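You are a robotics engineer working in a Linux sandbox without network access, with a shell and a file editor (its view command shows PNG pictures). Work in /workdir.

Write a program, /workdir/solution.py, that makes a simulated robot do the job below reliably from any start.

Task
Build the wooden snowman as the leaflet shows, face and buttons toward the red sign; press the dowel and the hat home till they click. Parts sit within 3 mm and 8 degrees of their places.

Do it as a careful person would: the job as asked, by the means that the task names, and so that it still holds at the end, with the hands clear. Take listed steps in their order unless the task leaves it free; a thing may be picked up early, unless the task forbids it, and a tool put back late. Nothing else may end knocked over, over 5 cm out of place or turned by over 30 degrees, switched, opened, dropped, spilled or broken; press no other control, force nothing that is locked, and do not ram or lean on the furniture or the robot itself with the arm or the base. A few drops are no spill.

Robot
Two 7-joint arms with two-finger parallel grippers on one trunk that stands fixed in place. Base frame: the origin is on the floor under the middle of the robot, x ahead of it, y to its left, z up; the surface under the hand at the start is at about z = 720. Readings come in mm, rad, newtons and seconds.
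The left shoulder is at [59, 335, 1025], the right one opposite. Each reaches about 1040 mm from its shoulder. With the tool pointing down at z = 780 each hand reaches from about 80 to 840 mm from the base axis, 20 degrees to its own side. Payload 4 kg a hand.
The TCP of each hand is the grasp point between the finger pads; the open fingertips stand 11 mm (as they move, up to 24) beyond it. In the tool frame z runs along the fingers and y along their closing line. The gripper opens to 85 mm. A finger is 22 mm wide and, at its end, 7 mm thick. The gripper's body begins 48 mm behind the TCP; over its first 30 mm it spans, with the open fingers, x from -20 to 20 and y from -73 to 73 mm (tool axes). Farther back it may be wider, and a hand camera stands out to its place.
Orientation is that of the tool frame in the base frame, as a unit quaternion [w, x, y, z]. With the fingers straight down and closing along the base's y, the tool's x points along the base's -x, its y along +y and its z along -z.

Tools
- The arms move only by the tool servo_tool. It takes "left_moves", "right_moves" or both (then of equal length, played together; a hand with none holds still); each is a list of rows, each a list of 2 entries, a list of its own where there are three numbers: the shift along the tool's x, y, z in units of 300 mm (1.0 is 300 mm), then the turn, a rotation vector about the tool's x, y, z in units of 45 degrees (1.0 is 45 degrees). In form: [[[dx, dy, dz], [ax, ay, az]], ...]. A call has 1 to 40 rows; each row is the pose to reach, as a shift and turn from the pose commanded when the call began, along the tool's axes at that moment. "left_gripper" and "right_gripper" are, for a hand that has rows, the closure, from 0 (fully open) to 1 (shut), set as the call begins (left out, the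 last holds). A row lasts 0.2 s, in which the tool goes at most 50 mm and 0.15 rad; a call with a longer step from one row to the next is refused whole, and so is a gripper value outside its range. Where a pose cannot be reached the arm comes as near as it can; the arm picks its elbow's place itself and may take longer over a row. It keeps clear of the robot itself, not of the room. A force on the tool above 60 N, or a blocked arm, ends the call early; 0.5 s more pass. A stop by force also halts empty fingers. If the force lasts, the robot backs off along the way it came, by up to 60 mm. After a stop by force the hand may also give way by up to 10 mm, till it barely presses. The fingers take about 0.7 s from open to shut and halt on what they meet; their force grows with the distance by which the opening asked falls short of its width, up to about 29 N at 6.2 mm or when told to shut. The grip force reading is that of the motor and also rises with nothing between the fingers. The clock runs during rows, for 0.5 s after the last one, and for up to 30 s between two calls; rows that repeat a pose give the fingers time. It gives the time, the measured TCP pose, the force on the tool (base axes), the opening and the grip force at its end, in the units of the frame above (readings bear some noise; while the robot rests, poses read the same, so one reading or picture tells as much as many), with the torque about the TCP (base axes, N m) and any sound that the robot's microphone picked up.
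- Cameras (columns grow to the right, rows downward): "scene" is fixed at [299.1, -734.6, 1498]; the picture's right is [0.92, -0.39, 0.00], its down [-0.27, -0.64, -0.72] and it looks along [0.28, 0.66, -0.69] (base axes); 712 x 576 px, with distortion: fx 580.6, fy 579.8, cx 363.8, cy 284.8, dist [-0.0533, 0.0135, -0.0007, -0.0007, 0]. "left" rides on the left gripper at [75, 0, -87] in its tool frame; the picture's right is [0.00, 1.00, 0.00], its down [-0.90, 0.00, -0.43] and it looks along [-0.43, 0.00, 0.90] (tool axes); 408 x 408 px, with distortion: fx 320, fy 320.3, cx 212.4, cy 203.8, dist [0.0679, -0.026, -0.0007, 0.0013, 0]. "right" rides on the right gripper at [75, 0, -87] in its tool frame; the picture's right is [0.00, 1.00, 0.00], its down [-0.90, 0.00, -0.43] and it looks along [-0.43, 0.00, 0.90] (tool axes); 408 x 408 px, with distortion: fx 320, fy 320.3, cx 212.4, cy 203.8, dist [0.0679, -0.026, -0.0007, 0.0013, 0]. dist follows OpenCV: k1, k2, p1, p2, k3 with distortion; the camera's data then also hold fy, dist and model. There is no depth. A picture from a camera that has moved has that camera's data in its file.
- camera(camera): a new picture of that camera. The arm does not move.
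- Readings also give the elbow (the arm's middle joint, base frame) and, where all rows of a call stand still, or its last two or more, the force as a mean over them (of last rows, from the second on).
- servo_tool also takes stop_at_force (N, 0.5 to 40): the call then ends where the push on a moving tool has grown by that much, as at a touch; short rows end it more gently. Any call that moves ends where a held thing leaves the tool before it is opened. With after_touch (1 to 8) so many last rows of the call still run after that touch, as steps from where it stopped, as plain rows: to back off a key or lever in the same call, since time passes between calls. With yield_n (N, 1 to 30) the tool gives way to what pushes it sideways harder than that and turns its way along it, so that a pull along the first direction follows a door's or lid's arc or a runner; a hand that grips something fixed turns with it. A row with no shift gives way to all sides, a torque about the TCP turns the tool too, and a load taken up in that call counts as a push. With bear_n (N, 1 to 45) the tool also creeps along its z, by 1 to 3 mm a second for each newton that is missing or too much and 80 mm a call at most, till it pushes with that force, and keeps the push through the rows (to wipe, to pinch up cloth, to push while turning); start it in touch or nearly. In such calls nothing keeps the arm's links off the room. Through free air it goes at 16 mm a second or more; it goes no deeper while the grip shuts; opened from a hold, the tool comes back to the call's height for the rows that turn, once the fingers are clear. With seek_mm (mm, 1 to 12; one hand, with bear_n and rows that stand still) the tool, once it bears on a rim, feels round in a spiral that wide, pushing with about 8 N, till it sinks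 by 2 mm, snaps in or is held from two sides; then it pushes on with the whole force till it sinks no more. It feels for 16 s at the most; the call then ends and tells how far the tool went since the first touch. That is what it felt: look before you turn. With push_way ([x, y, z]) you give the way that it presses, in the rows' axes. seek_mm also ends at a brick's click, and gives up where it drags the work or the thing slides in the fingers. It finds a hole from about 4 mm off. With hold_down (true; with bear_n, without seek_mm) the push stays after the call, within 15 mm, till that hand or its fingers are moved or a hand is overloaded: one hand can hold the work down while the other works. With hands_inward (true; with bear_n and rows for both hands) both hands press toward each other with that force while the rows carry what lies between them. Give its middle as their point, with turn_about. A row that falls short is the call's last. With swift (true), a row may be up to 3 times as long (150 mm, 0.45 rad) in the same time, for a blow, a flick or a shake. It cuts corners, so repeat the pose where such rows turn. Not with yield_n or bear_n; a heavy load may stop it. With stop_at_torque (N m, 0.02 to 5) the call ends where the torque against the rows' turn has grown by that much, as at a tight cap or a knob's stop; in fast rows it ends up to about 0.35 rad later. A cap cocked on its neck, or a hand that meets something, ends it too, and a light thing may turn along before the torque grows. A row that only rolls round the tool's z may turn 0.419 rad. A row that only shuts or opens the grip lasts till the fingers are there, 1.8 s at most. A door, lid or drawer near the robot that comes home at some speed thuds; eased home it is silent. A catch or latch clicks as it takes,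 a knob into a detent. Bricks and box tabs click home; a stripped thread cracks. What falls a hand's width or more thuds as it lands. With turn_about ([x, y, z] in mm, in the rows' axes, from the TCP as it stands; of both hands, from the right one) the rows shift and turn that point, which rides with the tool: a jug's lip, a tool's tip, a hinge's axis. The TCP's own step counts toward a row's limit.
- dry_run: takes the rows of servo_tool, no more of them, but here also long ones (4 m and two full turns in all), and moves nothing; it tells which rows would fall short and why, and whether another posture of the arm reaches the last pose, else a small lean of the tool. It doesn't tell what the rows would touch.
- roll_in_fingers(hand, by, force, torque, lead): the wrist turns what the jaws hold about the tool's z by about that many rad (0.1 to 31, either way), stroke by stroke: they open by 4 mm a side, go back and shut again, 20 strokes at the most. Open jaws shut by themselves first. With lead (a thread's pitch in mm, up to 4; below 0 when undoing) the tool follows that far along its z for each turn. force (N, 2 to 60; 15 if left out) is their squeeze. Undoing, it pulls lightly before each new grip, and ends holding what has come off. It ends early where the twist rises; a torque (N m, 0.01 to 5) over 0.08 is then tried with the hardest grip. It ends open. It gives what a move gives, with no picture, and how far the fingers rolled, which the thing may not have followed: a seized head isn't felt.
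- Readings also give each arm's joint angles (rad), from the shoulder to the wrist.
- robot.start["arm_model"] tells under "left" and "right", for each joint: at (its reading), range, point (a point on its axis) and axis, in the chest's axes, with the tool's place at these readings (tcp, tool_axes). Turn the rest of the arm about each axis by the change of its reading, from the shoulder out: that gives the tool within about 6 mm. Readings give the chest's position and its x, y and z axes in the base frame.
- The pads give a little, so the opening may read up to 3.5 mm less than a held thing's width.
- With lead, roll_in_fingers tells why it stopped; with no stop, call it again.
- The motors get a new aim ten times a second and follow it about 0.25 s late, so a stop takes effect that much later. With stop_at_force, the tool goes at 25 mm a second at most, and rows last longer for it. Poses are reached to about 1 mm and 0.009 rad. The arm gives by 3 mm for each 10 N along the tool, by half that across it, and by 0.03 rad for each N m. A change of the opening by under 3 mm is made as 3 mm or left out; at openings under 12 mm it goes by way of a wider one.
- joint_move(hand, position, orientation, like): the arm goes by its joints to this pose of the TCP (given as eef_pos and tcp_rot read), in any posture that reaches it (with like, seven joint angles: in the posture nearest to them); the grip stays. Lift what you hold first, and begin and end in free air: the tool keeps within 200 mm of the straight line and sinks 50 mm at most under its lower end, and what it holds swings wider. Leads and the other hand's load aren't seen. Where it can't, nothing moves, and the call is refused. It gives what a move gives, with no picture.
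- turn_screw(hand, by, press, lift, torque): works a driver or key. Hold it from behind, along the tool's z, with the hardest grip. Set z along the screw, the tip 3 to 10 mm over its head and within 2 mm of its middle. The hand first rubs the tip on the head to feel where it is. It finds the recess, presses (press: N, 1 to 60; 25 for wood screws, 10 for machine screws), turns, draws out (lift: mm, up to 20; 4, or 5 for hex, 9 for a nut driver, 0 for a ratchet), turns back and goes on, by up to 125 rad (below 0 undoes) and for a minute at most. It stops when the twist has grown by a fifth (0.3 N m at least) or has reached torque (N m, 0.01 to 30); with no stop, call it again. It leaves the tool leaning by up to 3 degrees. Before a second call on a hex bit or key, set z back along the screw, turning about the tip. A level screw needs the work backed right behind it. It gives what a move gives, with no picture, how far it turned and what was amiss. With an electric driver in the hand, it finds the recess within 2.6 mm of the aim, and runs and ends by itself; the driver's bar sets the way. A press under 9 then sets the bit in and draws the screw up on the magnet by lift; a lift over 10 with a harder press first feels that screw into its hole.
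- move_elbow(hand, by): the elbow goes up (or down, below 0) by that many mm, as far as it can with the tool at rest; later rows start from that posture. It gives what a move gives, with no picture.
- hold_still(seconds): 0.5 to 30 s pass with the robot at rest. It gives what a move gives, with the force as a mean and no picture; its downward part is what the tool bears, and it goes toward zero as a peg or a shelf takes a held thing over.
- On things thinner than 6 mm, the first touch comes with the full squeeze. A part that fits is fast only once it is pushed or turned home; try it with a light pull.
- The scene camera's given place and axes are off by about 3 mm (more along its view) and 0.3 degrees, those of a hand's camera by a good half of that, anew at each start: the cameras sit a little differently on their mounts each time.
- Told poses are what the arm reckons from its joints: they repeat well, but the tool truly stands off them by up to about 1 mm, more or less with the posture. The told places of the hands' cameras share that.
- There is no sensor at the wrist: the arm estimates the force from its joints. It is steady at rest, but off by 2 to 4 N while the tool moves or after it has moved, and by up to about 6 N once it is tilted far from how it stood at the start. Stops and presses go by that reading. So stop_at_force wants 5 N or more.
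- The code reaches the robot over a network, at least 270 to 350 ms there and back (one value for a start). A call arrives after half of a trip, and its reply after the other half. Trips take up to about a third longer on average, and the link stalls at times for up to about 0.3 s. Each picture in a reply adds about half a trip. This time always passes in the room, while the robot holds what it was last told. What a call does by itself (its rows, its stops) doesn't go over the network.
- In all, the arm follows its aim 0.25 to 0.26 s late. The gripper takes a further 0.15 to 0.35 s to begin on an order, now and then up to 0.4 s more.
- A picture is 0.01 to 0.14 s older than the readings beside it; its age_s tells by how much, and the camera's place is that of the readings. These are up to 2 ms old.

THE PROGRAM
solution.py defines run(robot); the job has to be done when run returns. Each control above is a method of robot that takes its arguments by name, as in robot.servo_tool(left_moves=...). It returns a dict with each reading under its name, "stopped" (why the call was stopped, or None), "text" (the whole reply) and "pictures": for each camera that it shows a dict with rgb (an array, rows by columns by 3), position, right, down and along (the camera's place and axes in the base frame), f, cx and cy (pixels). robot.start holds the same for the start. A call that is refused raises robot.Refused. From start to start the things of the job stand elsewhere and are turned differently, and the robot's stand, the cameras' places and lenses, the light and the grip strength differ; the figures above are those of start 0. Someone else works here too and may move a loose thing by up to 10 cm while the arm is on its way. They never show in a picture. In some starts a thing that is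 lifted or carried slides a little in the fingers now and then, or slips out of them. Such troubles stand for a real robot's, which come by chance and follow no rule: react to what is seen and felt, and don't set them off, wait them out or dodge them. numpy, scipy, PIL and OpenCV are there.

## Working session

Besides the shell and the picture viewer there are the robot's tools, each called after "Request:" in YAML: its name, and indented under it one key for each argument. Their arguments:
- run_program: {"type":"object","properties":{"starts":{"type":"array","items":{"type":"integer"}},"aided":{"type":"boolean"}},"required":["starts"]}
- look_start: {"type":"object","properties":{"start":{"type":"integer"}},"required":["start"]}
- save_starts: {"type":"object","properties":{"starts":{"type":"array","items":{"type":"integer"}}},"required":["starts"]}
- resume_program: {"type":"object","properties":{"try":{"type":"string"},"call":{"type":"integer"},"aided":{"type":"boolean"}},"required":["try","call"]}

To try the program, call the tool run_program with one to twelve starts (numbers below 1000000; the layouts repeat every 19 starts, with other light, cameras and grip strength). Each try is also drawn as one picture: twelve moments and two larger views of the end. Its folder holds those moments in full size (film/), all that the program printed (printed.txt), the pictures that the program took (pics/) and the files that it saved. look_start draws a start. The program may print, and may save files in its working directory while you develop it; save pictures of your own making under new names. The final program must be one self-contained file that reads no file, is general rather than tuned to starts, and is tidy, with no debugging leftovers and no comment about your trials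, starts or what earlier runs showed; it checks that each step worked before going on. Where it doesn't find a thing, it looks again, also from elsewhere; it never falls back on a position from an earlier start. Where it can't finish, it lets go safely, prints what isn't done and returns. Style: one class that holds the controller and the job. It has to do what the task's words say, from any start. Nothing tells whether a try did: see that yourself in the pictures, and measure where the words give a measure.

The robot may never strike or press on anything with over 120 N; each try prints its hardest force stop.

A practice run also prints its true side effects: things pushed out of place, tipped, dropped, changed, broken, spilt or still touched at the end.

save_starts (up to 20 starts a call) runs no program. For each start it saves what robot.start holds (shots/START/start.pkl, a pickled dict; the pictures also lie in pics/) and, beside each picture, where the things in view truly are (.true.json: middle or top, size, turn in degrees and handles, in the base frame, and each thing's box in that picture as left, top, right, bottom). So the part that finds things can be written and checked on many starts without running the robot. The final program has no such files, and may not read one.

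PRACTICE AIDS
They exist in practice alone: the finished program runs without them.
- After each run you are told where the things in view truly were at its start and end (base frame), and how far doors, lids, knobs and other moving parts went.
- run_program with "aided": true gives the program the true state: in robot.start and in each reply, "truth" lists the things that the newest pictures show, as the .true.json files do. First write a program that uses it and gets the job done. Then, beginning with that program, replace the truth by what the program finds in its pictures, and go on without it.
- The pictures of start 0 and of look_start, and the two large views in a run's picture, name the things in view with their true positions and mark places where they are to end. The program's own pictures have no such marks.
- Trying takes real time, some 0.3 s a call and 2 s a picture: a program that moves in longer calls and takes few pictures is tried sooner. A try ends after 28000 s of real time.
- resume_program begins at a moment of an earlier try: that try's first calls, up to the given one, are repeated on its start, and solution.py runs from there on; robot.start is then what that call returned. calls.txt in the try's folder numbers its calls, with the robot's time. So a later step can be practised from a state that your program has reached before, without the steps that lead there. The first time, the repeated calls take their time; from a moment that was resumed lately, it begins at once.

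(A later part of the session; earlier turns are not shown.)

```bash
cd /workdir; cat src/g_job.py
```

```text
    # ------------------------------------------------------------ planning

    def seat(self, name):
        """The pose in which the leaflet shows a part."""
        if name in PLUGGED:
            host, way, distance = PLUGGED[name]
            return self.where[host] @ along(way * distance, way, Z)
        return self.where['stand'] @ pose(Z * STACKED[name])

    def is_mounted(self, name, frame):
        """Whether a part at this pose is in the stand, on the dowel or in its socket, home or not."""
        if name in PLUGGED and PLUGGED[name][0] not in self.built or name != 'dowel' and 'dowel' not in self.built:
            return False
        offset = inverse(self.seat(name)) @ frame
        return norm(place(offset)[:2]) < 10 and abs(offset[2, 2]) > 0.9 and place(offset)[2] > -6 \
            and self.depth(name, frame) > 0

    def depth(self, name, frame):
        """How far a part's leading end is past the mouth."""
        return (place(frame) - self.mouth(name)) @ self.way_in(name) + PARTS[name].half

    def mouth(self, name):
        """Where a part's leading end meets what it goes onto or into."""
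        host = HOSTS[name]
        way, reach = (PLUGGED[name][1], PARTS[host].radius) if name in PLUGGED else (Z, PARTS[host].half)
        return place(self.where[host] @ pose(way * reach))

    def way_in(self, name):
        return -self.seat(name)[:3, 2]

    def way_out(self, name, frame):
        """The straight shift that takes a part from a pose into free air."""
        if not self.is_mounted(name, frame):
            return frame[:3, 2] * 45 if name == 'dowel' and frame[2, 2] > 0.9 else Z * 25
        return self.mouth(name) - self.way_in(name) * (PARTS[name].half + 10) - place(frame)

    def grasps(self, name, frame):
        """The tool poses, in a part's frame, that take it as deep as the fingertips may go, and their costs."""
        part, mounted = PARTS[name], self.is_mounted(name, frame)
        on_rest = self.on_rest(name, frame)
        up, height = Z, frame[2, 3] - (BOARD if on_rest or mounted and name in PLUGGED else underside(part, frame))
        if name == 'scarf':
            up, height = frame[:3, 2], math.inf if self.under_head(name) else part.half
        corners = box(pose(), 11, part.radius + 12, 0)
        tools, costs = [], []
        for hold, spare, cost in holds(name, on_rest, self.under_head(name)):
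            hold = turn(Z * bearing(frame[2]) * (name in PLUGGED)) @ hold
            at = frame @ hold
            if at[2, 2] < (0.1 if mounted else -0.35) and abs(at[2, 1]) < 0.5:
                room = height + ((carried(at, corners) - place(frame)) @ up).min() - min(2, 0.06 * height)
                short = max(0, -room / max(-at[:3, 2] @ up, 0.1))
                if short < spare:
                    tools.append(hold @ pose(-Z * (short + fingertip(self.jaws(name)[0]))))
                    costs.append(cost + 60 / (spare + 2 - short) + 100 * abs(at[2, 1]))
        return np.array(tools).reshape(-1, 4, 4), np.array(costs)

    def rate(self, hand, name, frame, tools):
        """The cost of each way to hold a part at a pose and on the way out of it; infinite where it can't be done."""
        costs, at = np.full(len(tools), np.inf), frame @ tools
        fair = (at[:, 2, 2] < 0.2) & (abs(at[:, 2, 1]) < 0.95)
        if fair.any():
            at = at[fair]
            out = Z if name in self.built else self.way_out(name, frame)
            goals = np.concatenate([at, moved(at, out), at @ pose(-Z * 50)])
            joints, room = postures(self.arms[hand], goals)
            gap = np.minimum(*(self.clearance(hand, joints, opening, (name, name + ' rest', 'other arm'))
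                               for opening in self.jaws(name)))
            each = np.where((room > 0.15) & (gap > 0.3), cramp(room) + 2 * np.maximum(10 - gap, 0), np.inf)
            costs[fair] = each.reshape(3, -1).max(0)
        return costs

    def jaws(self, name):
        """The opening at which a part is held, and the one with which the fingers come and go."""
        part = PARTS[name]
        if self.under_head(name):
            return TAILS_WIDTH, TAILS_WIDTH + 8
        return part.width, 2 * part.radius + min(16, 2.5 * part.radius)

    def seats(self, name, hand):
        """The poses on the snowman to which a hand could bring a part next, with their costs."""
        part, seat, frame = PARTS[name], self.seat(name), self.where[name]
        if name in PLUGGED:
            return [(seat @ turn(Z * roll * SIDE[hand] * (name == 'nose')), 60 - roll) for roll in (60, 52)]
        if part.round:
            return [(seat @ turn(Z * yaw), 0) for yaw in range(0, 360, 30)]
        off = abs(turn_of(inverse(seat) @ frame)[2]) if self.is_mounted(name, frame) and frame[2, 2] > 0 else 360
        yaws = [*range(-180, -30, 30), -30, -20, -10, 10, 20, *range(30, 180, 30)]
        return [(seat, 0)] + [(seat @ turn(Z * yaw), 100 + abs(yaw)) for yaw in yaws if abs(yaw) < off - 10]

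    def stopovers(self, name):
        """The poses on the board from which a part may be easier to bring to its seat, with their costs."""
        frame = self.where[name]
        ways = [] if name == 'dowel' and frame[2, 2] > 0.9 else [pose(axes=frame[:3, :3])]
        roll = turn(Z * bearing(frame[2]) * (name in PLUGGED))
        if name in PLUGGED:
            ways = [along((0, 0, 0), X, Z) @ inverse(roll)]
        elif name != 'dowel':
            tipped = [turn(heading(bearing(frame[:3, 2]) + a) * 90) @ ways[0] for a in range(0, 360, 45)]
            ways += [pose()] + [way for way in tipped if way[2, 2] > frame[2, 2] + 0.7]
        for way in sorted(ways, key=lambda way: -way[2, 2]):
            for target in self.on_board(name, way):
                if name in (*PLUGGED, 'scarf'):
                    yield target, self.best_move(name, target @ roll, self.seats).cost
                else:
                    yield target, -200 * way[2, 2] - 60 * way[2, 0]

    def on_board(self, name, attitude):
        """Poses of a part, tilted like this, at the two places in reach of both hands that lie most freely."""
        spots = np.array([(x, y, BOARD) for x in range(460, 620, 20) for y in range(-240, 241, 20)], float)
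        room = np.minimum(self.gaps(spots + Z * 15), [2 * self.within_board(spot) for spot in spots])
        way = pose(axes=attitude[:3, :3])
        return [pose(spots[side][room[side].argmax()] - Z * underside(PARTS[name], way)) @ turn(Z * yaw) @ way
                for side in (spots[:, 1] > 0, spots[:, 1] < 0) for yaw in range(0, 360, 60)]

    def reluctance(self, poses, spread):
        """The cost of poses that are within so many mm and degrees of those tried before in this step."""
        offsets = [inverse(earlier) @ poses for earlier in self.tried]
        return 25 * sum(norm(place(offset)) + norm(turn_of(offset)) < spread for offset in offsets)

    def best_move(self, name, frame, targets):
        """The best hand and grip that bring a part from a pose to one of its targets, and that target."""
        best = Record(cost=np.inf)
        tools, costs = self.grasps(name, frame)
        if len(tools):
            costs = costs + self.reluctance(frame @ tools, 25)
        for hand in HANDS:
            pick = costs + self.rate(hand, name, frame, tools)
            for target, cost in targets(name, hand):
                usable = np.flatnonzero(pick + cost < best.cost)
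                totals = cost + pick[usable] + self.rate(hand, name, target, tools[usable])
                if totals.min(initial=np.inf) < best.cost:
                    grip = inverse(tools[usable[totals.argmin()]])
                    best = Record(cost=totals.min(), hand=hand, grip=grip, target=target)
        return best

    def plan(self, name):
        """How to bring a part to its seat, or else to a stopover; the cost is infinite if there is no way."""
        direct = self.best_move(name, self.where[name], self.seats)
        if direct.cost < SHAKY or name in self.built:
            return direct
        stopovers = list(self.stopovers(name))
        return min(direct, self.best_move(name, self.where[name], lambda *_: stopovers), key=lambda move: move.cost)

    # ------------------------------------------------------------ handling

    def take(self, name, hand, grip):
        """Takes hold of a part, after a last look that it is still there."""
        part, frame = PARTS[name], self.where[name]
        self.tried.append(frame @ inverse(grip))
        if not self.go(hand, self.tried[-1] @ pose(-Z * 50), self.jaws(name)[1]):
            raise RuntimeError(f'there is no free way to the {name}')
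        view = self.unhidden(self.picture(hand), frame, (name,))
        spread = [2, 2, 0.2, 0, 0, 0 if part.round else 1]
        seen, share = recognised(self.model(name, frame), [frame], [view], spread, 20)
        self.trace(name, seen, share, 0, [view])
        sight = unit(place(frame) - place(view.camera))
        across = np.cross(sight, np.cross(place(seen) - place(frame), sight))
        if share < 0.45 or norm(across) > 5:
            raise RuntimeError(f'the {name} is no longer where it was')
        seen = moved(frame, across * [0.5, 0.5, 0])
        at = seen @ inverse(grip)
        self.move(hand, at @ pose(-Z * 9), step=12)
        if self.push(hand, at, at[:3, 2], 3, step=5) > 4:
            self.draw_back(hand, name)
            raise RuntimeError(f'the fingers met something on their way to the {name}')
        self.grip(name, hand, seen)

    def grip(self, name, hand, frame):
        """Shuts the fingers on a part that lies between them."""
        width = self.jaws(name)[0]
        if PARTS[name].soft:
            self.squeeze(hand, width - 1)
        else:
            self.set_opening(hand, 0)
        if not -5 < self.opening(hand) - width < 2:
            self.draw_back(hand, name)
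            raise RuntimeError(f'the fingers missed the {name}')
        grip = inverse(self.tool(hand)) @ frame
        self.held[hand] = Record(name=name, grip=moved(grip, -Y * grip[1, 3]), width=self.opening(hand),
                                 taken_at=self.tool(hand))
        del self.where[name]

    def let_go(self, hand):
        """Opens the fingers and draws them back."""
        load, self.held[hand] = self.held[hand], None
        self.where[load.name] = self.tool(hand) @ load.grip
        self.draw_back(hand, load.name)

    def draw_back(self, hand, name):
        """Opens the fingers just wide enough for a part and takes them off it."""
        self.set_opening(hand, self.jaws(name)[1])
        self.move(hand, self.aim[hand] @ pose(-Z * 45), step=12)

    def see_load(self, hand, view):
        """Measures how the held part sits in the fingers, in a view from either hand; tells what share of it fits."""
        load, at = self.held[hand], self.tool(hand)
        frame = at @ load.grip
        part = PARTS[load.name]
        if part.soft:
            part = squashed(part, load.grip[1, :3], self.opening(hand))
        elif load.name in PLUGGED and self.is_mounted(load.name, frame):
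            part = cut(part, self.depth(load.name, frame) + 2 - part.half, 99)
        axes = along(place(frame), Z - at[:3, 1] * at[2, 1], np.cross(at[:3, 1], Z))[:3, :3]
        spread = [2, 0, 2, 0, 3, 0] if view.hand != hand else [0, 0.6, 0, 0, 0, 2] if load.name in PLUGGED \
            else [0.6, 0.6, 2, 1, 2, 3]
        seen, share = fit(part, frame, [view], spread, axes)
        if share < 0.85 and load.name in STACKED:
            starts = [moved(frame, axes @ [ahead, 0, up]) for ahead in (-3, 0, 3) for up in (-5, 0, 5)]
            slid = max((fit(part, start, [view], spread, axes) for start in starts), key=lambda entry: entry[1])
            if slid[1] > share + 0.1:
                seen, share = slid
        if share < 0.7 and (load.name in STACKED or view.hand != hand):
            starts = [turned(frame, axes[:, 1] * angle, place(at) + axes[:, 2] * 10) for angle in range(-30, 31, 10)]
            fits = [fit(part, match(part, start, view, 30, level=False)[1], [view], [4, 1, 4, 2, 6, 2], axes)
                    for start in starts]
            slid = max(fits, key=lambda entry: entry[1])
            if slid[1] > max(0.55, share + 0.12) and (view.hand == hand or self.confirms(hand, part, slid[0])):
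                seen, share = slid
        self.trace(load.name, seen, share, 0, [view], part)
        if share > 0.45:
            load.grip = inverse(at) @ seen
        return share

    def confirms(self, hand, part, frame):
        """Whether a hand's own camera shows the part that it holds at this pose."""
        return fit(part, frame, [self.picture(hand)], [0.7, 0.7, 0.7, 1.5, 1.5, 1.5], reaches=(4, 2.5, 1.5))[1] > 0.65

    def hover(self, hand, target, elsewhere):
        """Brings the held part near its target, to where the hand's camera sees past it to the mouth."""
        load = self.held[hand]
        part, mouth = PARTS[load.name], self.mouth(load.name)
        at = moved(target, self.way_out(load.name, target)) @ inverse(load.grip)
        shifts = np.array(list(itertools.product(range(-60, 61, 12), range(-60, 61, 12), (0, 20, 40))))
        shifts = np.concatenate([shifts - at[:3, 2] * back for back in (0, 60, 120)])
        sights = (mouth - place(at) - shifts) @ at[:3, :3] - CAMERA_AT
        between = CAMERA_AT + sights[:, None] * np.linspace(0.3, 1, 24)[:, None]
        balls = gripper_balls(self.opening(hand))
        if load.name == 'scarf':
            balls = np.vstack([balls, [[*tail.mean(0), 10] for tail in solids_of(part, load.grip)[1:]]])
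        gap = np.minimum(distance_from(part, load.grip, between),
                         (norm(between[..., None, :] - balls[:, :3]) - balls[:, 3]).min(-1) - 2)
        if load.name in PLUGGED:
            gap = np.minimum(gap, 6 + self.gaps(carried(at, between) + shifts[:, None], (HOSTS[load.name],)))
        off_centre = np.degrees(np.arccos(unit(sights) @ CAMERA_WAY))
        usable = (gap.min(-1) > 9) & (off_centre < 26)
        if elsewhere:
            usable &= norm(place(at) + shifts - place(self.aim[hand])) > 30
        end_on = (unit(sights) @ at[2, :3] < -0.91) & (HOSTS[load.name] == 'dowel')
        costs = np.where(usable, norm(shifts) + off_centre + 60 * end_on, np.inf)
        choices = [(moved(at, shifts[i]), costs[i]) for i in np.argsort(costs)[:120] if usable[i]]
        if not self.go_to_best(hand, choices, margin=5):
            raise RuntimeError(f'there is no free way to the snowman with the {load.name}')

    def see_host(self, host, view, least):
        """Measures the stand and a part on it in a view; tells whether at least this share of that part fitted."""
        for name in dict.fromkeys(('stand', host)):
            frame = self.where[name]
            model = DOWEL_TOP if name == 'dowel' else self.model(name, frame)
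            top = frame @ pose(Z * model.half)
            spread = [2, 2, 0.3, 1, 1, 3] if model.colour == 'white' else [2, 2, 0.3, 0, 0, 0]
< truncated lines 262-355 >
... aside, full - depth)) @ inverse(load.grip)

        def reached():
            return self.depth(name, self.tool(hand) @ load.grip)

        def advance(goal, limit):
            self.push(hand, goal, self.way_in(name), limit, place(load.grip @ pose(-Z * PARTS[name].half)))
            self.trace_push(name, -reached())
        if not self.is_mounted(name, self.tool(hand) @ load.grip):
            self.sight(hand)
            if not self.go(hand, at(-12)):
                raise RuntimeError(f'there is no free way to the snowman with the {name}')
        with contextlib.suppress(LookupError):
            self.watch(hand)
        self.prodded.add(name)
        with contextlib.ExitStack() as helping:
            with contextlib.suppress(LookupError):
                helping.enter_context(self.pressing('crown', 10, [other], [at(reached()), at(full)]))
            for offset in ((0, 0), (0, 1.3), (0, -1.3), (1.1, 0), (-1.1, 0)):
                if reached() < 7.5 or not self.is_mounted(name, self.tool(hand) @ load.grip):
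                    self.move(hand, at(-6, *offset), step=6)
                    advance(at(6.5, *offset), 4)
                if reached() >= 5:
                    advance(at(full + 1, *offset), 4)
                if reached() >= 7.5:
                    return self.let_go(hand)
            self.move(hand, at(-12), step=6)
        raise RuntimeError(f'the {name} does not go in')

    def pinch(self):
        """Presses the nose home by pinching it and the head, which leaves the loose stand where it is."""
        way = self.way_in('nose')
        back = place(self.where['head']) + way * PARTS['head'].radius
        span, now = ((back - place(frame)) @ way + PARTS['nose'].half
                     for frame in (self.seat('nose'), self.where['nose']))
        middle = back - way * now / 2
        tilts = (72, 69) if self.built & set(TWIGS) else (85, 80, 90)
        choices = [(tool(middle - Z * (90 - tilt) / 8, bearing(way) + side * 90, tilt, roll) @ pose(-Z * 69),
                    abs(tilt - tilts[0]) + 20 * (roll == 0)) for side in (1, -1) for tilt in tilts for roll in (180, 0)]
        hand = self.nearest_to(middle, choices, FULL_OPENING, 5)
        self.park(OTHER[hand])
        start = self.aim[hand]
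        self.move(hand, start @ pose(Z * 60), step=10)
        self.set_opening(hand, span - 5)
        self.trace_push('nose', self.opening(hand))
        if span - 3 < self.opening(hand) < span + 0.8:
            self.home.add('nose')
        self.set_opening(hand, FULL_OPENING)
        self.move(hand, start, step=12)
        self.where['nose'] = self.seat('nose')

    def press_twigs(self):
        """Presses both twigs home at once, each hand bearing the other one's push."""
        twigs, end = dict(zip(HANDS, TWIGS)), pose(Z * PARTS['left twig'].half)
        for hand, name in twigs.items():
            at = tool(place(self.where[name] @ end), bearing(self.way_in(name)), 90 - ARM_ELEVATION, 180)
            self.nearest_to(place(at), [(at @ pose(-Z * (fingertip(0) + 15)), 0)], 0, 5, [hand])

        def advance(shifts):
            rows = [[[0, 0, shift / 300], [0, 0, 0]] for shift in shifts]
            self.note(self.robot.servo_tool(left_moves=rows, right_moves=rows))
            self.aim = {hand: self.tool(hand) for hand in HANDS}
        advance([5, 10, *range(12, 27), 26, 26])
        short = sum((place(self.seat(name) @ end) - place(self.tool(hand) @ pose(Z * fingertip(0)))) @ self.way_in(name)
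                    for hand, name in twigs.items())
        self.trace_push('twigs', short)
        if -4.5 < short < 0.8:
            self.home.update(TWIGS)
        advance([*range(-1, -15, -2), -20, -35, -50, -50])

    def spin(self, hand, target):
        """Turns the held part on the dowel, as far toward the target as the arm can."""
        lift = Z * (0 if 'crown' in self.built else 1.5)
        start = moved(self.aim[hand], lift)
        frame = self.tool(hand) @ self.held[hand].grip
        angle = wrapped(bearing(target[:3, 0]) - bearing(frame[:3, 0]))
        path = [turned(start, Z * a, place(frame)) for a in np.linspace(0, angle, 2 + int(abs(angle) / 4))]
        while len(path) > 1 and followed(self.arms[hand], self.joints(hand), path) is None:
            path.pop()
        self.servo(hand, path + [moved(path[-1], -lift)] * 2)

    def set_down(self, hand, targets):
        """Stands the held part on the board, at the handiest of some poses."""
        load = self.held[hand]
        if not self.go_to_best(hand, [(moved(at @ inverse(load.grip), Z * 25), 0) for at in targets], margin=0):
            raise LookupError('there is no free way to a free place on the board')
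        target = moved(self.aim[hand] @ load.grip, -Z * 25)
        self.see_load(hand, self.picture(hand))
        self.push(hand, target @ inverse(load.grip), -Z, 3, step=6)

    def strokes(self, name):
        """Where the fingertips could start to push a part to freer room, along the pose's x; the best come first."""
        part, frame = PARTS[name], self.where[name]
        level = BOARD + 2 + 2 * PARTS['stand'].half * (underside(part, frame) > BOARD + 14)
        core = carried(frame, np.outer(np.linspace(-1, 1, 17), Z * part.half))
        strokes = []
        for way, aside in itertools.product(RING[::2], (0, 6, -6, 14, -14, 24, -24)):
            lane = along((*place(frame)[:2], level), Z, way) @ pose(Y * aside)
            ahead, beside, _ = carried(inverse(lane), core[2:-2]).T
            met = ahead[abs(beside) < part.radius + 3]
            gain = (self.gaps(core + way * SWEEP, (name,)) - self.gaps(core, (name,))).mean()
            if len(met) and gain > 3:
                start = lane @ pose(X * (met.min() - part.radius - part.half / 4 - 16))
                distance = norm(place(start) + way * SWEEP - WITHIN_REACH)
                strokes.append((0.2 * distance + abs(aside) - gain + self.reluctance(start, 40), start))
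        return [start for _, start in sorted(strokes, key=lambda stroke: stroke[0])]

    def sweep(self, name):
        """Pushes a loose part that no grip fits toward free room, with the tips of the shut fingers."""
        balls = gripper_balls(0)
        for start in [] if self.is_mounted(name, self.where[name]) else self.strokes(name):
            way = start[:3, 0]
            path = np.linspace(0, SWEEP + 15, 10)[:, None, None] * way
            choices = [(at @ pose(-Z * 25), tilt) for at, tilt in touches(place(start))
                       if (self.gaps(carried(at, balls[:, :3]) + path, (name,)) > balls[:, 3] + 1).all()
                       and (self.gaps(carried(at, balls[:, :3])) > balls[:, 3]).all()]
            with contextlib.suppress(LookupError):
                hand = self.nearest_to(place(start), choices, 0, 3)
                self.tried.append(start)
                self.park(OTHER[hand])
                self.move(hand, self.aim[hand] @ pose(Z * 25), step=8)
                self.push(hand, moved(self.aim[hand], path[-1, 0]), way, 6, step=7)
                self.move(hand, moved(self.aim[hand], -way * 3) @ pose(-Z * 30), step=8)
                self.where[name] = moved(self.where[name], way * SWEEP / 2)
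                return
        raise RuntimeError(f'no hand can get at the {name}')

    def carry(self, name):
        """Takes a part and brings it to its seat, or else to a place from which that is easier."""
        for other in [other for other in STEPS if other not in (name, *self.built) and other in self.where]:
            if distance_from(PARTS[other], self.where[other], place(self.where[name])) < PARTS[name].girth + 25:
                self.inspect(other)
        plan = self.plan(name)
        if plan.cost == np.inf:
            return self.sweep(name)
        hand, frame = plan.hand, self.where[name]
        self.trace_plan(name, plan)
        self.park(OTHER[hand])
        self.take(name, hand, plan.grip)
        if not self.is_mounted(name, plan.target):
            self.move(hand, moved(self.aim[hand], self.way_out(name, frame)), step=10)
            self.set_down(hand, [plan.target])
        elif name in PLUGGED:
            if not self.is_mounted(name, frame):
                self.move(hand, moved(self.aim[hand], self.way_out(name, frame)), step=10)
            self.held[hand].grip = self.held[hand].grip @ inverse(plan.target) @ self.seat(name)
            return self.plug(hand)
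        elif self.is_mounted(name, frame) and frame[2, 2] * plan.target[2, 2] > 0.9:
            self.home.discard('nose')
            self.spin(hand, plan.target)
        else:
            self.move(hand, moved(self.aim[hand], self.way_out(name, frame)), step=10)
            self.insert(hand, plan.target)
        self.let_go(hand)

    @contextlib.contextmanager
    def pressing(self, name, limit, hands=HANDS, others=()):
        """Presses on top of a part with the tips of the shut fingers, clear of these poses of the other hand.

        A part that is pressed for its own sake is also brought onto the stand's axis."""
        top = pose(Z * PARTS[name].half)
        end, home = place(self.where[name] @ top), place(self.seat(name) @ top)
        own, wide = gripper_balls(0), gripper_balls(25)
        choices = []
        for at, tilt in touches(end):
            gap = min([50] + [(norm(carried(at, own[:, :3])[:, None] - carried(other, wide[:, :3]))
                               - own[:, 3:] - wide[:, 3]).min() for other in others])
            if gap > 12:
                choices.append((moved(at, Z * 12), tilt + 4 * max(0, 28 - gap)))
        hand = self.nearest_to(end, choices, 0, 3, hands)
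        at = moved(self.aim[hand], -Z * 12)
        tip = place(inverse(at) @ pose(end))
        self.push(hand, moved(at, -Z * 1.5), -Z, 1.5, tip, step=4)
        shift = np.zeros(3) if others else home - end
        self.push(hand, moved(at, shift - Z * 3), -Z, limit, tip, stay=True)
        self.trace_push(name, place(self.tool(hand))[2] - place(at)[2] + 3)
        self.where[name] = moved(self.where[name], shift)
        try:
            yield
        finally:
            self.move(hand, self.slack[hand], step=8)
            self.move(hand, moved(self.aim[hand], Z * 25), step=8)

    def press(self, name):
        """Presses a part home."""
        with self.pressing(name, 48 if name in PRESSED and name not in self.home else 10):
            pass

    # ------------------------------------------------------------ the job

    def amend(self, name):
        """Does the next thing that a part needs as it was last seen; tells whether it needed anything."""
        frame = self.where[name]
        offset = inverse(self.seat(name)) @ frame
        proud, aside, twist = place(offset)[2], norm(place(offset)[:2]), abs(turn_of(offset)[2])
        loose = not self.is_mounted(name, frame) or offset[2, 2] < 0 or name in TWIGS and (proud > 6 or twist > 20)
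        if loose and name in self.prodded:
            self.prodded.remove(name)
            self.do_step(HOSTS[name])
        elif loose:
            self.home.discard(name)
            self.carry(name)
        elif name == 'nose' and (name not in self.home or proud > (3.5 if self.handled[-1] == name else 1.6)):
            self.pinch()
        elif name == TWIGS[-1] and not self.home.issuperset(TWIGS):
            self.press_twigs()
        elif name in PRESSED and name not in self.home or name == 'crown' and aside > 2:
            self.press(name)
        elif name in STACKED and name not in (*PRESSED, *self.built) and proud > 2:
            self.press(name)
        elif name in FACING and twist > LEEWAY[name] + 2 * self.under_head(name):
            self.carry(name)
        else:
            return False
        self.handled.append(name)
        return True

    def free_hands(self):
        """Puts down whatever the hands hold."""
        for hand, load in self.held.items():
            if load and not self.is_mounted(load.name, self.tool(hand) @ load.grip):
                try:
                    self.set_down(hand, self.on_board(load.name, load.taken_at @ load.grip))
                except LookupError:
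                    self.move(hand, self.aim[hand] @ pose(-Z * 80))
                    drop = underside(PARTS[load.name], self.tool(hand) @ load.grip) - TABLE
                    self.push(hand, moved(self.aim[hand], -Z * drop), -Z, 3, step=6)
            if load:
                self.let_go(hand)

    @contextlib.contextmanager
    def attempt(self, what):
        """Reports whatever goes wrong inside instead of passing it on."""
        try:
            yield
        except Exception as trouble:
            print(f'{what}: {trouble}')

    def do_step(self, name):
        """Works on one step of the leaflet until its part is seen to be right; tells whether it is."""
        self.tried.clear()
        for again in range(TRIES):
            with self.attempt(name):
                self.free_hands()
                if again:
                    self.find_stand()
                self.locate(name)
                if not self.amend(name):
                    self.built.add(name)
                    return True
        return False

    def prepare(self):
        """Finds the things and gets to know the cameras; tells whether it could."""
        for round_number in range(5):
            with self.attempt('first look'):
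                self.where.clear()
                self.survey(round_number)
                if 'stand' not in self.where:
                    raise RuntimeError('cannot find the stand')
                for hand in HANDS:
                    if hand not in self.calibrated:
                        self.calibrate(hand)
                return True
        return False

    def review(self, names):
        """Looks built parts over and rights them, till a round needs no handling; tells which stay wrong."""
        for _ in range(3):
            handled, wrong = len(self.handled), []
            for name in names:
                self.built -= {name} & set(PLUGGED)
                if not self.do_step(name):
                    wrong.append(name)
            if len(self.handled) == handled:
                break
        return wrong

    def follow_leaflet(self):
        """Takes the steps in their order, and tells which are not done."""
        for number, name in enumerate(STEPS):
            if name == 'head':
                self.review(FACING[:-1])
            if not self.do_step(name):
                return STEPS[number:]
        return self.review((*FACING, 'crown', *PLUGGED))

    def build(self):
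        """Does the job, clears the hands away and tells how it went."""
        undone = self.follow_leaflet() if self.prepare() else STEPS
        with self.attempt('letting go'):
            self.free_hands()
        for hand in HANDS:
            with self.attempt(f'{hand} hand'):
                self.park(hand)
        print('Not done: ' + ', '.join(undone) if undone else 'The snowman is built.')
```

```bash
cd /workdir; sed -n 255,360p src/g_job.py
```

```text
    def see_host(self, host, view, least):
        """Measures the stand and a part on it in a view; tells whether at least this share of that part fitted."""
        for name in dict.fromkeys(('stand', host)):
            frame = self.where[name]
            model = DOWEL_TOP if name == 'dowel' else self.model(name, frame)
            top = frame @ pose(Z * model.half)
            spread = [2, 2, 0.3, 1, 1, 3] if model.colour == 'white' else [2, 2, 0.3, 0, 0, 0]
            seen, share = recognised(model, [frame], [self.unhidden(view, top, (name,))], spread, 12)
            self.trace(name, seen, share, 0, [view], model)
            if share < least and name == host:
                return False
            if name == 'dowel':
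                foot = place(self.seat(name) @ pose(-Z * model.half))
                way = unit(place(seen @ pose(Z * model.half)) - foot)
                self.where[name] = along(foot + way * model.half, way)
            elif name == host and name != 'stand':
                self.where[name] = seen
            elif share > 0.6:
                self.set_stand(seen)
        return True

    def sight(self, hand, attitude=pose()):
        """Measures the held part and what it goes onto or into; if need be from elsewhere, or after a search."""
        load = self.held[hand]
        for attempt, least in enumerate((0.78, 0.72, 0.66, 0.6)):
            if attempt == 2:
                self.go(hand, moved(load.taken_at, Z * 120))
                self.find_stand()
            self.hover(hand, self.seat(load.name) @ attitude, attempt % 2)
            view = self.picture(hand)
            if self.see_load(hand, view) <= 0.45 and load.name in STACKED:
                raise RuntimeError(f'cannot see how the {load.name} sits in the fingers')
            view = covered(view, solids_of(PARTS[load.name], view.tool @ load.grip), 4)
            if self.see_host(HOSTS[load.name], view, least):
                return
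        raise RuntimeError(f'cannot see the {HOSTS[load.name]}')

    def insert(self, hand, target):
        """Brings the held part onto the dowel or into the stand, trying around the place seen if it meets the rim."""
        load = self.held[hand]
        name, attitude = load.name, inverse(self.seat(load.name)) @ target
        for ahead, aside in ((0, 0), (-1.3, 0), (1.3, 0), (0, 1.3), (0, -1.3), (-2.6, 0), (2.6, 0), (0, 0)):
            self.sight(hand, attitude)
            target, way = self.seat(name) @ attitude, self.way_in(name)
            home = target @ inverse(load.grip)
            across = home[:3, 1]
            entry = moved(home, self.way_out(name, target) + aside * across + ahead * np.cross(across, way))
            lead = place(inverse(home) @ moved(target, way * PARTS[name].half))
            self.move(hand, moved(entry, -way * 3), step=12)
            self.push(hand, moved(entry, way * 16), way, {'dowel': 16, 'crown': 8}.get(name, 4), lead)
            if PARTS[name].soft and (self.see_load(hand, self.picture(hand)) < 0.6
                                     or (self.tool(hand) @ load.grip)[2, 2] < 0.97):
                self.move(hand, moved(entry, -way * 15), step=6)
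                raise RuntimeError(f'the {name} has tipped in the fingers')
            self.trace_push(name, 6 - self.depth(name, self.tool(hand) @ load.grip))
            entered = self.depth(name, self.tool(hand) @ load.grip) > 3
            if entered and name in PRESSED:
                self.push(hand, moved(home, way * 2), way, 16)
                self.trace_push(name, -self.depth(name, self.tool(hand) @ load.grip))
                if self.depth(name, self.tool(hand) @ load.grip) > 7:
                    return
            elif entered and self.push(hand, moved(entry, way * 25), way, 10, lead, step=4) < 4:
                self.move(hand, moved(home, -way * min(7, (place(home) - place(entry)) @ way - 25)), step=6)
                self.push(hand, home, way, 3, step=4)
                self.trace_push(name, -self.depth(name, self.tool(hand) @ load.grip))
                return
            self.move(hand, entry, step=6)
        raise RuntimeError(f'the {name} does not go in')

    def watch(self, hand):
        """Measures the held part and its host with the other hand's camera, from the side."""
        load = self.held[hand]
        host, way = HOSTS[load.name], self.way_in(load.name)
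        best_rise = 25 if load.name == 'nose' else 5
        eyes = [(heading(bearing(way) + side * aside, rise), 1.5 * abs(aside - 95) + abs(rise - best_rise))
                for side in (1, -1) for aside in range(65, 126, 10) for rise in (5, 15, 25, 35, 45)]
        view = self.look(self.mouth(load.name), eyes, 140, [OTHER[hand]], (host,))
        near_side = np.sign((inverse(self.tool(hand)) @ view.camera)[1, 3])
        view = covered(view, finger_solids(self.tool(hand), self.opening(hand), [near_side]), 4)
        if self.see_load(hand, self.unhidden(view, self.tool(hand) @ load.grip, ())) <= 0.45:
            raise RuntimeError(f'cannot see how the {load.name} sits in the fingers')
        frame, sides = self.where[host], self.model(host, self.where[host])
        view = self.unhidden(covered(view, solids_of(PARTS[load.name], self.tool(hand) @ load.grip), 4), frame, (host,))
        axes = along(place(frame), Z, way)[:3, :3]
        seen, share = max((fit(sides, moved(frame, axes[:, 0] * shift), [view], [3, 0, 2, 0, 1, 0], axes)
                           for shift in (0, -4, 4)), key=lambda entry: entry[1])
        self.trace(host, seen, share, 0, [view], sides)
        if share < 0.5:
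            raise RuntimeError(f'the {host} is not where it was')
        level = Z * (frame[2, 3] - seen[2, 3])
        self.where[host] = moved(seen, level)
        load.grip = inverse(self.tool(hand)) @ moved(self.tool(hand) @ load.grip, level)

    def plug(self, hand):
        """Plugs the held part into its socket and lets it go, while the other hand holds the snowman down."""
        load, other = self.held[hand], OTHER[hand]
        name = load.name
        full = self.depth(name, self.seat(name))

        def at(depth, up=0, aside=0):
            return self.seat(name) @ pose((up, aside, full - depth)) @ inverse(load.grip)

        def reached():
            return self.depth(name, self.tool(hand) @ load.grip)

        def advance(goal, limit):
```

```bash
cd /workdir; cat src/e_motion.py
```

```text
# ---------------------------------------------------------------- the robot and its job

HIGH, SWING_HEIGHT = 970.0, 1060.0
TRIES = 20
SWEEP = 35.0
JOINT_STIFFNESS = 1.0e6


class SnowmanBuilder:
    """Controls both arms and builds the snowman step by step, checking each step by eye or by feel."""

    def __init__(self, robot):
        self.robot = robot
        self.readings = dict(robot.start)
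        chest = pose(robot.start['chest position'], np.array(robot.start['chest axes']).T)
        self.arms = {hand: arm_of(robot.start['arm_model'][hand], chest) for hand in HANDS}
        self.aim = {hand: self.tool(hand) for hand in HANDS}
        self.slack = dict(self.aim)
        self.mount = {hand: MOUNT for hand in HANDS}
        self.gains = {hand: balance(robot.start['pictures'][hand]['rgb'], None) for hand in HANDS}
        self.held = {hand: None for hand in HANDS}
        self.where = {}
        self.rests = {}
        self.board = None
        self.leaflet = None
        self.calibrated = set()
        self.built = set()
        self.home = set()
        self.tried = []
        self.prodded = set()
        self.handled = []

    # ------------------------------------------------------------ readings

    def tool(self, hand):
        rotation = Rotation.from_quat(np.roll(self.readings[hand + '_tcp_rot'], -1))
        return pose(self.readings[hand + '_eef_pos'], rotation.as_matrix())

    def joints(self, hand):
        return np.array(self.readings[hand + '_joint angles'])

    def opening(self, hand):
        return min(self.readings[hand + '_gripper_width'], FULL_OPENING)

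    def force(self, hand):
        return np.array(self.readings[hand + '_ft_force'])

    def note(self, reply):
        """Takes in a reply with its sounds, and raises if a hand has lost what it held."""
        self.readings.update(reply)
        for sound in re.findall('snap|click|pop', ' '.join(re.findall('heard:.*', reply['text']))):
            if sound == 'pop':
                self.home.discard('crown' if 'crown' in self.home else 'dowel')
            else:
                self.home.add('crown' if 'dowel' in self.home else 'dowel')
        for hand, load in self.held.items():
            if load and self.opening(hand) < 0.5 * load.width:
                self.held[hand], self.aim[hand] = None, self.tool(hand)
                raise RuntimeError(f'the {load.name} slipped out of the fingers')

    def picture(self, hand):
        picture = self.robot.camera(camera=hand)['pictures'][hand]
        self.gains[hand] = balance(picture['rgb'], self.gains[hand])
        return make_view(picture, hand, self.tool(hand), self.mount[hand], self.opening(hand), self.gains[hand])

    # ------------------------------------------------------------ room to move

    def gaps(self, points, ignore=()):
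        """How far each point is from the nearest known thing on the table."""
        gap = np.full(points.shape[:-1], 1e3)
        things = {**{name: (PARTS[name], frame) for name, frame in self.where.items()}, **self.rests}
        for name, (part, frame) in things.items():
            if name not in ignore:
                gap = np.minimum(gap, distance_from(part, frame, points) + 2 * part.soft)
        if self.leaflet is not None:
            ahead, aside, up = np.moveaxis((points - place(self.leaflet)) @ self.leaflet[:3, :3], -1, 0)
            beyond_edge = np.maximum(abs(aside) - LEAFLET_HALF - 8, up - 330)
            gap = np.minimum(gap, np.hypot(np.maximum(-ahead, 0), np.maximum(beyond_edge, 0)))
        return gap

    def hand_balls(self, hand, opening=None):
        balls = gripper_balls(self.opening(hand) if opening is None else opening)
        if self.held[hand] is None:
            return balls
        return np.vstack([balls, balls_of(PARTS[self.held[hand].name], self.held[hand].grip)])

    def clearance(self, hand, joints, opening=None, ignore=()):
        """The least gap in each posture between an arm and the things, the table or the other arm."""
        points, radii = arm_balls(self.arms[hand], joints, self.hand_balls(hand, opening))
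        gap = self.gaps(points, ignore) - radii
        gap = np.minimum(gap, points[..., 2] - radii - np.where(radii < 4, TABLE - 3, BOARD))
        if 'other arm' not in ignore:
            other = OTHER[hand]
            others, sizes = arm_balls(self.arms[other], self.joints(other), self.hand_balls(other))
            gap = np.minimum(gap, (norm(points[..., None, :] - others) - sizes).min(-1) - radii - 15)
        return gap.min(-1)

    # ------------------------------------------------------------ moving

    def servo(self, hand, path, opening=None, **options):
        """Sends the tool through these poses; tells whether it was let go all the way."""
        while path:
            base = inverse(self.aim[hand])
            steps = list(itertools.takewhile(lambda step: norm(turn_of(step)) < 165, (base @ p for p in path[:40])))
            options[hand + '_moves'] = [[(place(s) / 300).tolist(), (turn_of(s) / 45).tolist()] for s in steps]
            if opening is not None:
                options[hand + '_gripper'] = float(np.clip(1 - opening / FULL_OPENING, 0, 1))
            reply = self.robot.servo_tool(**options)
            self.note(reply)
            if reply['stopped'] or 'short' in reply['text']:
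                self.aim[hand] = self.tool(hand)
                if not (self.held[hand] and 'left the tool' in str(reply['stopped'])):
                    return False
                offsets = inverse(self.aim[hand]) @ np.array(path[:len(steps)])
                path = path[(norm(place(offsets)) + 5 * norm(turn_of(offsets))).argmin():]
            else:
                self.aim[hand], path = path[len(steps) - 1], path[len(steps):]
        return True

    def move(self, hand, goal, step=20, opening=None, rest=1, **options):
        return self.servo(hand, line(self.aim[hand], goal, step) + [goal] * rest, opening, **options)

    def pace(self, hand):
        """The length of a row through free air."""
        return 30 if self.held[hand] else 45

    def set_opening(self, hand, opening):
        for _ in range(3):
            if self.servo(hand, [self.aim[hand]] * 2, opening):
                break

    def squeeze(self, hand, opening):
        """Shuts the fingers to an opening on something soft, and waits till they have settled."""
        self.servo(hand, [self.aim[hand]] * 2, opening)
        for _ in range(4):
            before = self.opening(hand)
            if self.servo(hand, [self.aim[hand]] * 2) and abs(self.opening(hand) - before) < 0.7:
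                break

    def ready_fingers(self, hand, opening):
        """Opens or shuts empty fingers, after drawing them back from what they would touch."""
        widths = np.linspace(self.opening(hand), opening, 5)
        if min(self.clearance(hand, self.joints(hand), width) for width in widths) < 5:
            self.move(hand, self.aim[hand] @ pose(-Z * 50))
        self.set_opening(hand, opening)

    def give(self, hand, way):
        """How the tool shifts and turns for each newton that pushes it along a direction."""
        jac = jacobian(*forward(self.arms[hand], self.joints(hand)), 1)
        change, fingers = jac @ jac[:3].T @ way / JOINT_STIFFNESS, self.tool(hand)[:3, 2]
        return np.r_[change[:3] + 0.15 * (way + fingers * (fingers @ way)), np.degrees(change[3:])]

    def push(self, hand, goal, way, limit, point=np.zeros(3), step=2.5, stay=False):
        """Moves along a direction to a pose in short steps, till a click or a force limit in N, and stays or eases off.

        A point of the tool is steered along its line against the arm's give. Tells how far short it ends."""
        def miss():
            return place(goal @ pose(point)) - place(self.tool(hand) @ pose(point))
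        home, give, left = set(self.home), self.give(hand, way), miss() @ way
        soft = give[:3] @ way
        free_trim = place(self.aim[hand] @ pose(point)) - place(self.tool(hand) @ pose(point))
        load_trim, lag, blocked, going = np.zeros(3), 0.0, 0.0, True

        def aim(short, lag):
            at = moved(goal, free_trim + load_trim * lag - way * short)
            return nudged(at, give * lag / soft, np.eye(3))
        for _ in range(60):
            if left < 0.4 or lag > limit * soft or self.home > home or not going:
                break
            stride = min(step, left + 0.3)
            depth, short = left - stride - lag, left - stride * (1 - blocked)
            going = self.move(hand, aim(short, short - depth), step=step + 2)
            before, left = left, miss() @ way
            lag, blocked = left - depth, np.clip(1.3 - 1.6 * (before - left) / stride, 0, 1)
            if lag < 3:
                free_trim = free_trim + 0.4 * (miss() - way * left)
            else:
                load_trim = load_trim + 0.4 * (miss() - way * left) / lag
        self.slack[hand] = aim(left, 0) if lag > 1.5 and going else self.aim[hand]
        if lag > 1.5 and going and not stay:
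            self.move(hand, self.slack[hand], step=8)
        return left

    def way_up(self, hand, start, posture, height, is_free):
        """A free way from a pose up to a height, and its postures; None if the arm has none."""
        arm = self.arms[hand]
        inward = unit((arm.points[1] - place(start)) * [1, 1, 0])
        shapes = (height, 0), (height - 50, 120), (0, 120), (0, 220)
        for retreat, (knee, back) in itertools.product((0, 60, 140), shapes):
            clear = start @ pose(-Z * retreat)
            corners = [start, clear, raised(clear, knee), moved(raised(clear, height), inward * back)]
            path = [start] + [at for one, other in zip(corners, corners[1:]) if (one != other).any()
                              for at in line(one, other, self.pace(hand))]
            joints = followed(arm, posture, path)
            if joints is not None and is_free(joints):
                return path, joints
        return None

    def routes(self, hand, goal, posture, is_free):
        """Ways to a pose, the lowest first; each is a list of legs (by joints or not, poses, postures)."""
        arm, start = self.arms[hand], self.aim[hand]
        for height in (0, max(place(start)[2], place(goal)[2]) + 40, HIGH, SWING_HEIGHT):
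            ends = [self.way_up(hand, *end, height, is_free) for end in ((start, self.joints(hand)), (goal, posture))]
            if None in ends:
                continue
            (rise, risen), (sink, sunk) = ends[0], (part[::-1] for part in ends[1])
            for laps in (0, 1, -1):
                path = line(rise[-1], sink[0], self.pace(hand), laps) + sink[1:]
                crossed = followed(arm, risen[-1], path) if len(path) < 70 else None
                if crossed is not None:
                    yield [(False, rise[1:] + path, np.vstack([risen, crossed]))]
            if height == SWING_HEIGHT:
                yield [(False, rise, risen), (True, sink[:1], sunk[:1]), (False, sink, sunk)]

    def go(self, hand, goal, opening=None, may_park=True, may_swing=True):
        """Brings the tool to a pose without touching a thing or crossing an idle arm; tells whether it got there."""
        if may_park and SIDE[hand] * (place(self.aim[OTHER[hand]]) - place(goal))[1] > 0:
            self.park(OTHER[hand])
        if opening is not None and abs(opening - self.opening(hand)) > 5:
            self.ready_fingers(hand, opening)
        self.relax(hand)
        arm = self.arms[hand]
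        (easy,), (room,) = postures(arm, [goal])
        at_ends = min(self.clearance(hand, easy, opening, ('other arm',)),
                      self.clearance(hand, self.joints(hand), opening))
        needed = min(12, 0.7 * at_ends, at_ends - 1.5)

        def is_free(joints):
            return self.clearance(hand, np.vstack([joints, (joints[1:] + joints[:-1]) / 2]), opening).min() >= needed
        best = None
        for legs in self.routes(hand, goal, easy, is_free):
            if not all(is_free(leg[2]) for leg in legs) or len(legs) > 1 and not may_swing:
                continue
            joints = np.vstack([leg[2] for leg in legs])
            rooms = joint_room(arm, joints)
            strain = max(0, abs(joints[-1] - easy)[:4].max() - 0.3) + 3 * max(0, min(room, 0.3) - rooms[-1]) \
                + 5 * max(0, min(rooms[0], room, 0.2) - 0.03 - rooms.min())
            cost = len(joints) + 100 * strain + 30 * len(legs)
            if best is None or cost < best[0]:
                best = cost, legs
            if strain == 0 and len(joints) < 45:
                break
        if best is None:
            return may_park and self.park(OTHER[hand]) and self.go(hand, goal, opening, False)
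        for by_joints, path, joints in best[1]:
            if by_joints and not self.swing_over(hand, path[0], joints[-1]):
                return self.go(hand, goal, opening, may_park, False)
            if not by_joints and not self.servo(hand, path + [path[-1]], opening):
                return False
        return True

    def relax(self, hand):
        """Turns joints that stand at their limits away from them, where there is room for that."""
        arm, joints = self.arms[hand], self.joints(hand)
        if joint_room(arm, joints) < 0.06:
            low, high = arm.limits[:, 0] + [0.25, 0.25, 0.25, 0.55, 0.25, 0.25, 0.25], arm.limits[:, 1] - 0.25
            way = np.linspace(joints, np.clip(joints, low, high), 8)
            gaps, frames = self.clearance(hand, way), forward(arm, way)[0]
            if gaps.min() > min(5, gaps[0] - 1):
                self.servo(hand, list(self.aim[hand] @ inverse(frames[0]) @ frames))

    def swing_over(self, hand, goal, posture):
        """Moves an arm by its joints into another posture; tells whether it could."""
        orientation = np.roll(Rotation.from_matrix(goal[:3, :3]).as_quat(), 1)
        try:
            reply = self.robot.joint_move(hand=hand, position=place(goal).tolist(), orientation=orientation.tolist(),
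                                          like=posture.tolist())
        except self.robot.Refused:
            return False
        self.note(reply)
        self.aim[hand] = self.tool(hand) if reply['stopped'] else goal
        return not reply['stopped']

    def park(self, hand):
        """Takes an empty hand out of the other one's way; tells whether it moved."""
        spot = np.array([430, SIDE[hand] * 430, HIGH + 30])
        if self.held[hand] or norm(place(self.aim[hand]) - spot) < 60:
            return False
        return self.go_to_best(hand, [(tool(spot, azimuth), 0) for azimuth in range(0, 360, 30)], may_park=False)

    def go_to_best(self, hand, choices, opening=None, margin=12, may_park=True):
        """Goes to the best of several (pose, cost) that is in reach and clear; tells whether there was one."""
        if not choices:
            return False
        joints, room = postures(self.arms[hand], [goal for goal, _ in choices])
        costs = [cost for _, cost in choices] + 8 * abs(joints - self.joints(hand)).sum(-1) + cramp(room)
        idle = ('other arm',) if may_park and not self.held[OTHER[hand]] else ()
        usable = (room > 0.12) & (self.clearance(hand, joints, opening, idle) > margin)
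        order = [i for i in np.argsort(costs) if usable[i]]
        return any(self.go(hand, choices[i][0], opening, may_park) for i in order[:8])

    def nearest_to(self, point, choices, opening, margin=12, hands=HANDS):
        """Brings the nearest empty hand that can to the best of several (pose, cost), and tells which it is."""
        for hand in sorted(hands, key=lambda side: norm(self.arms[side].points[1] - point)):
            if not self.held[hand] and self.go_to_best(hand, choices, opening, margin):
                return hand
        raise LookupError('no hand can get there')
```

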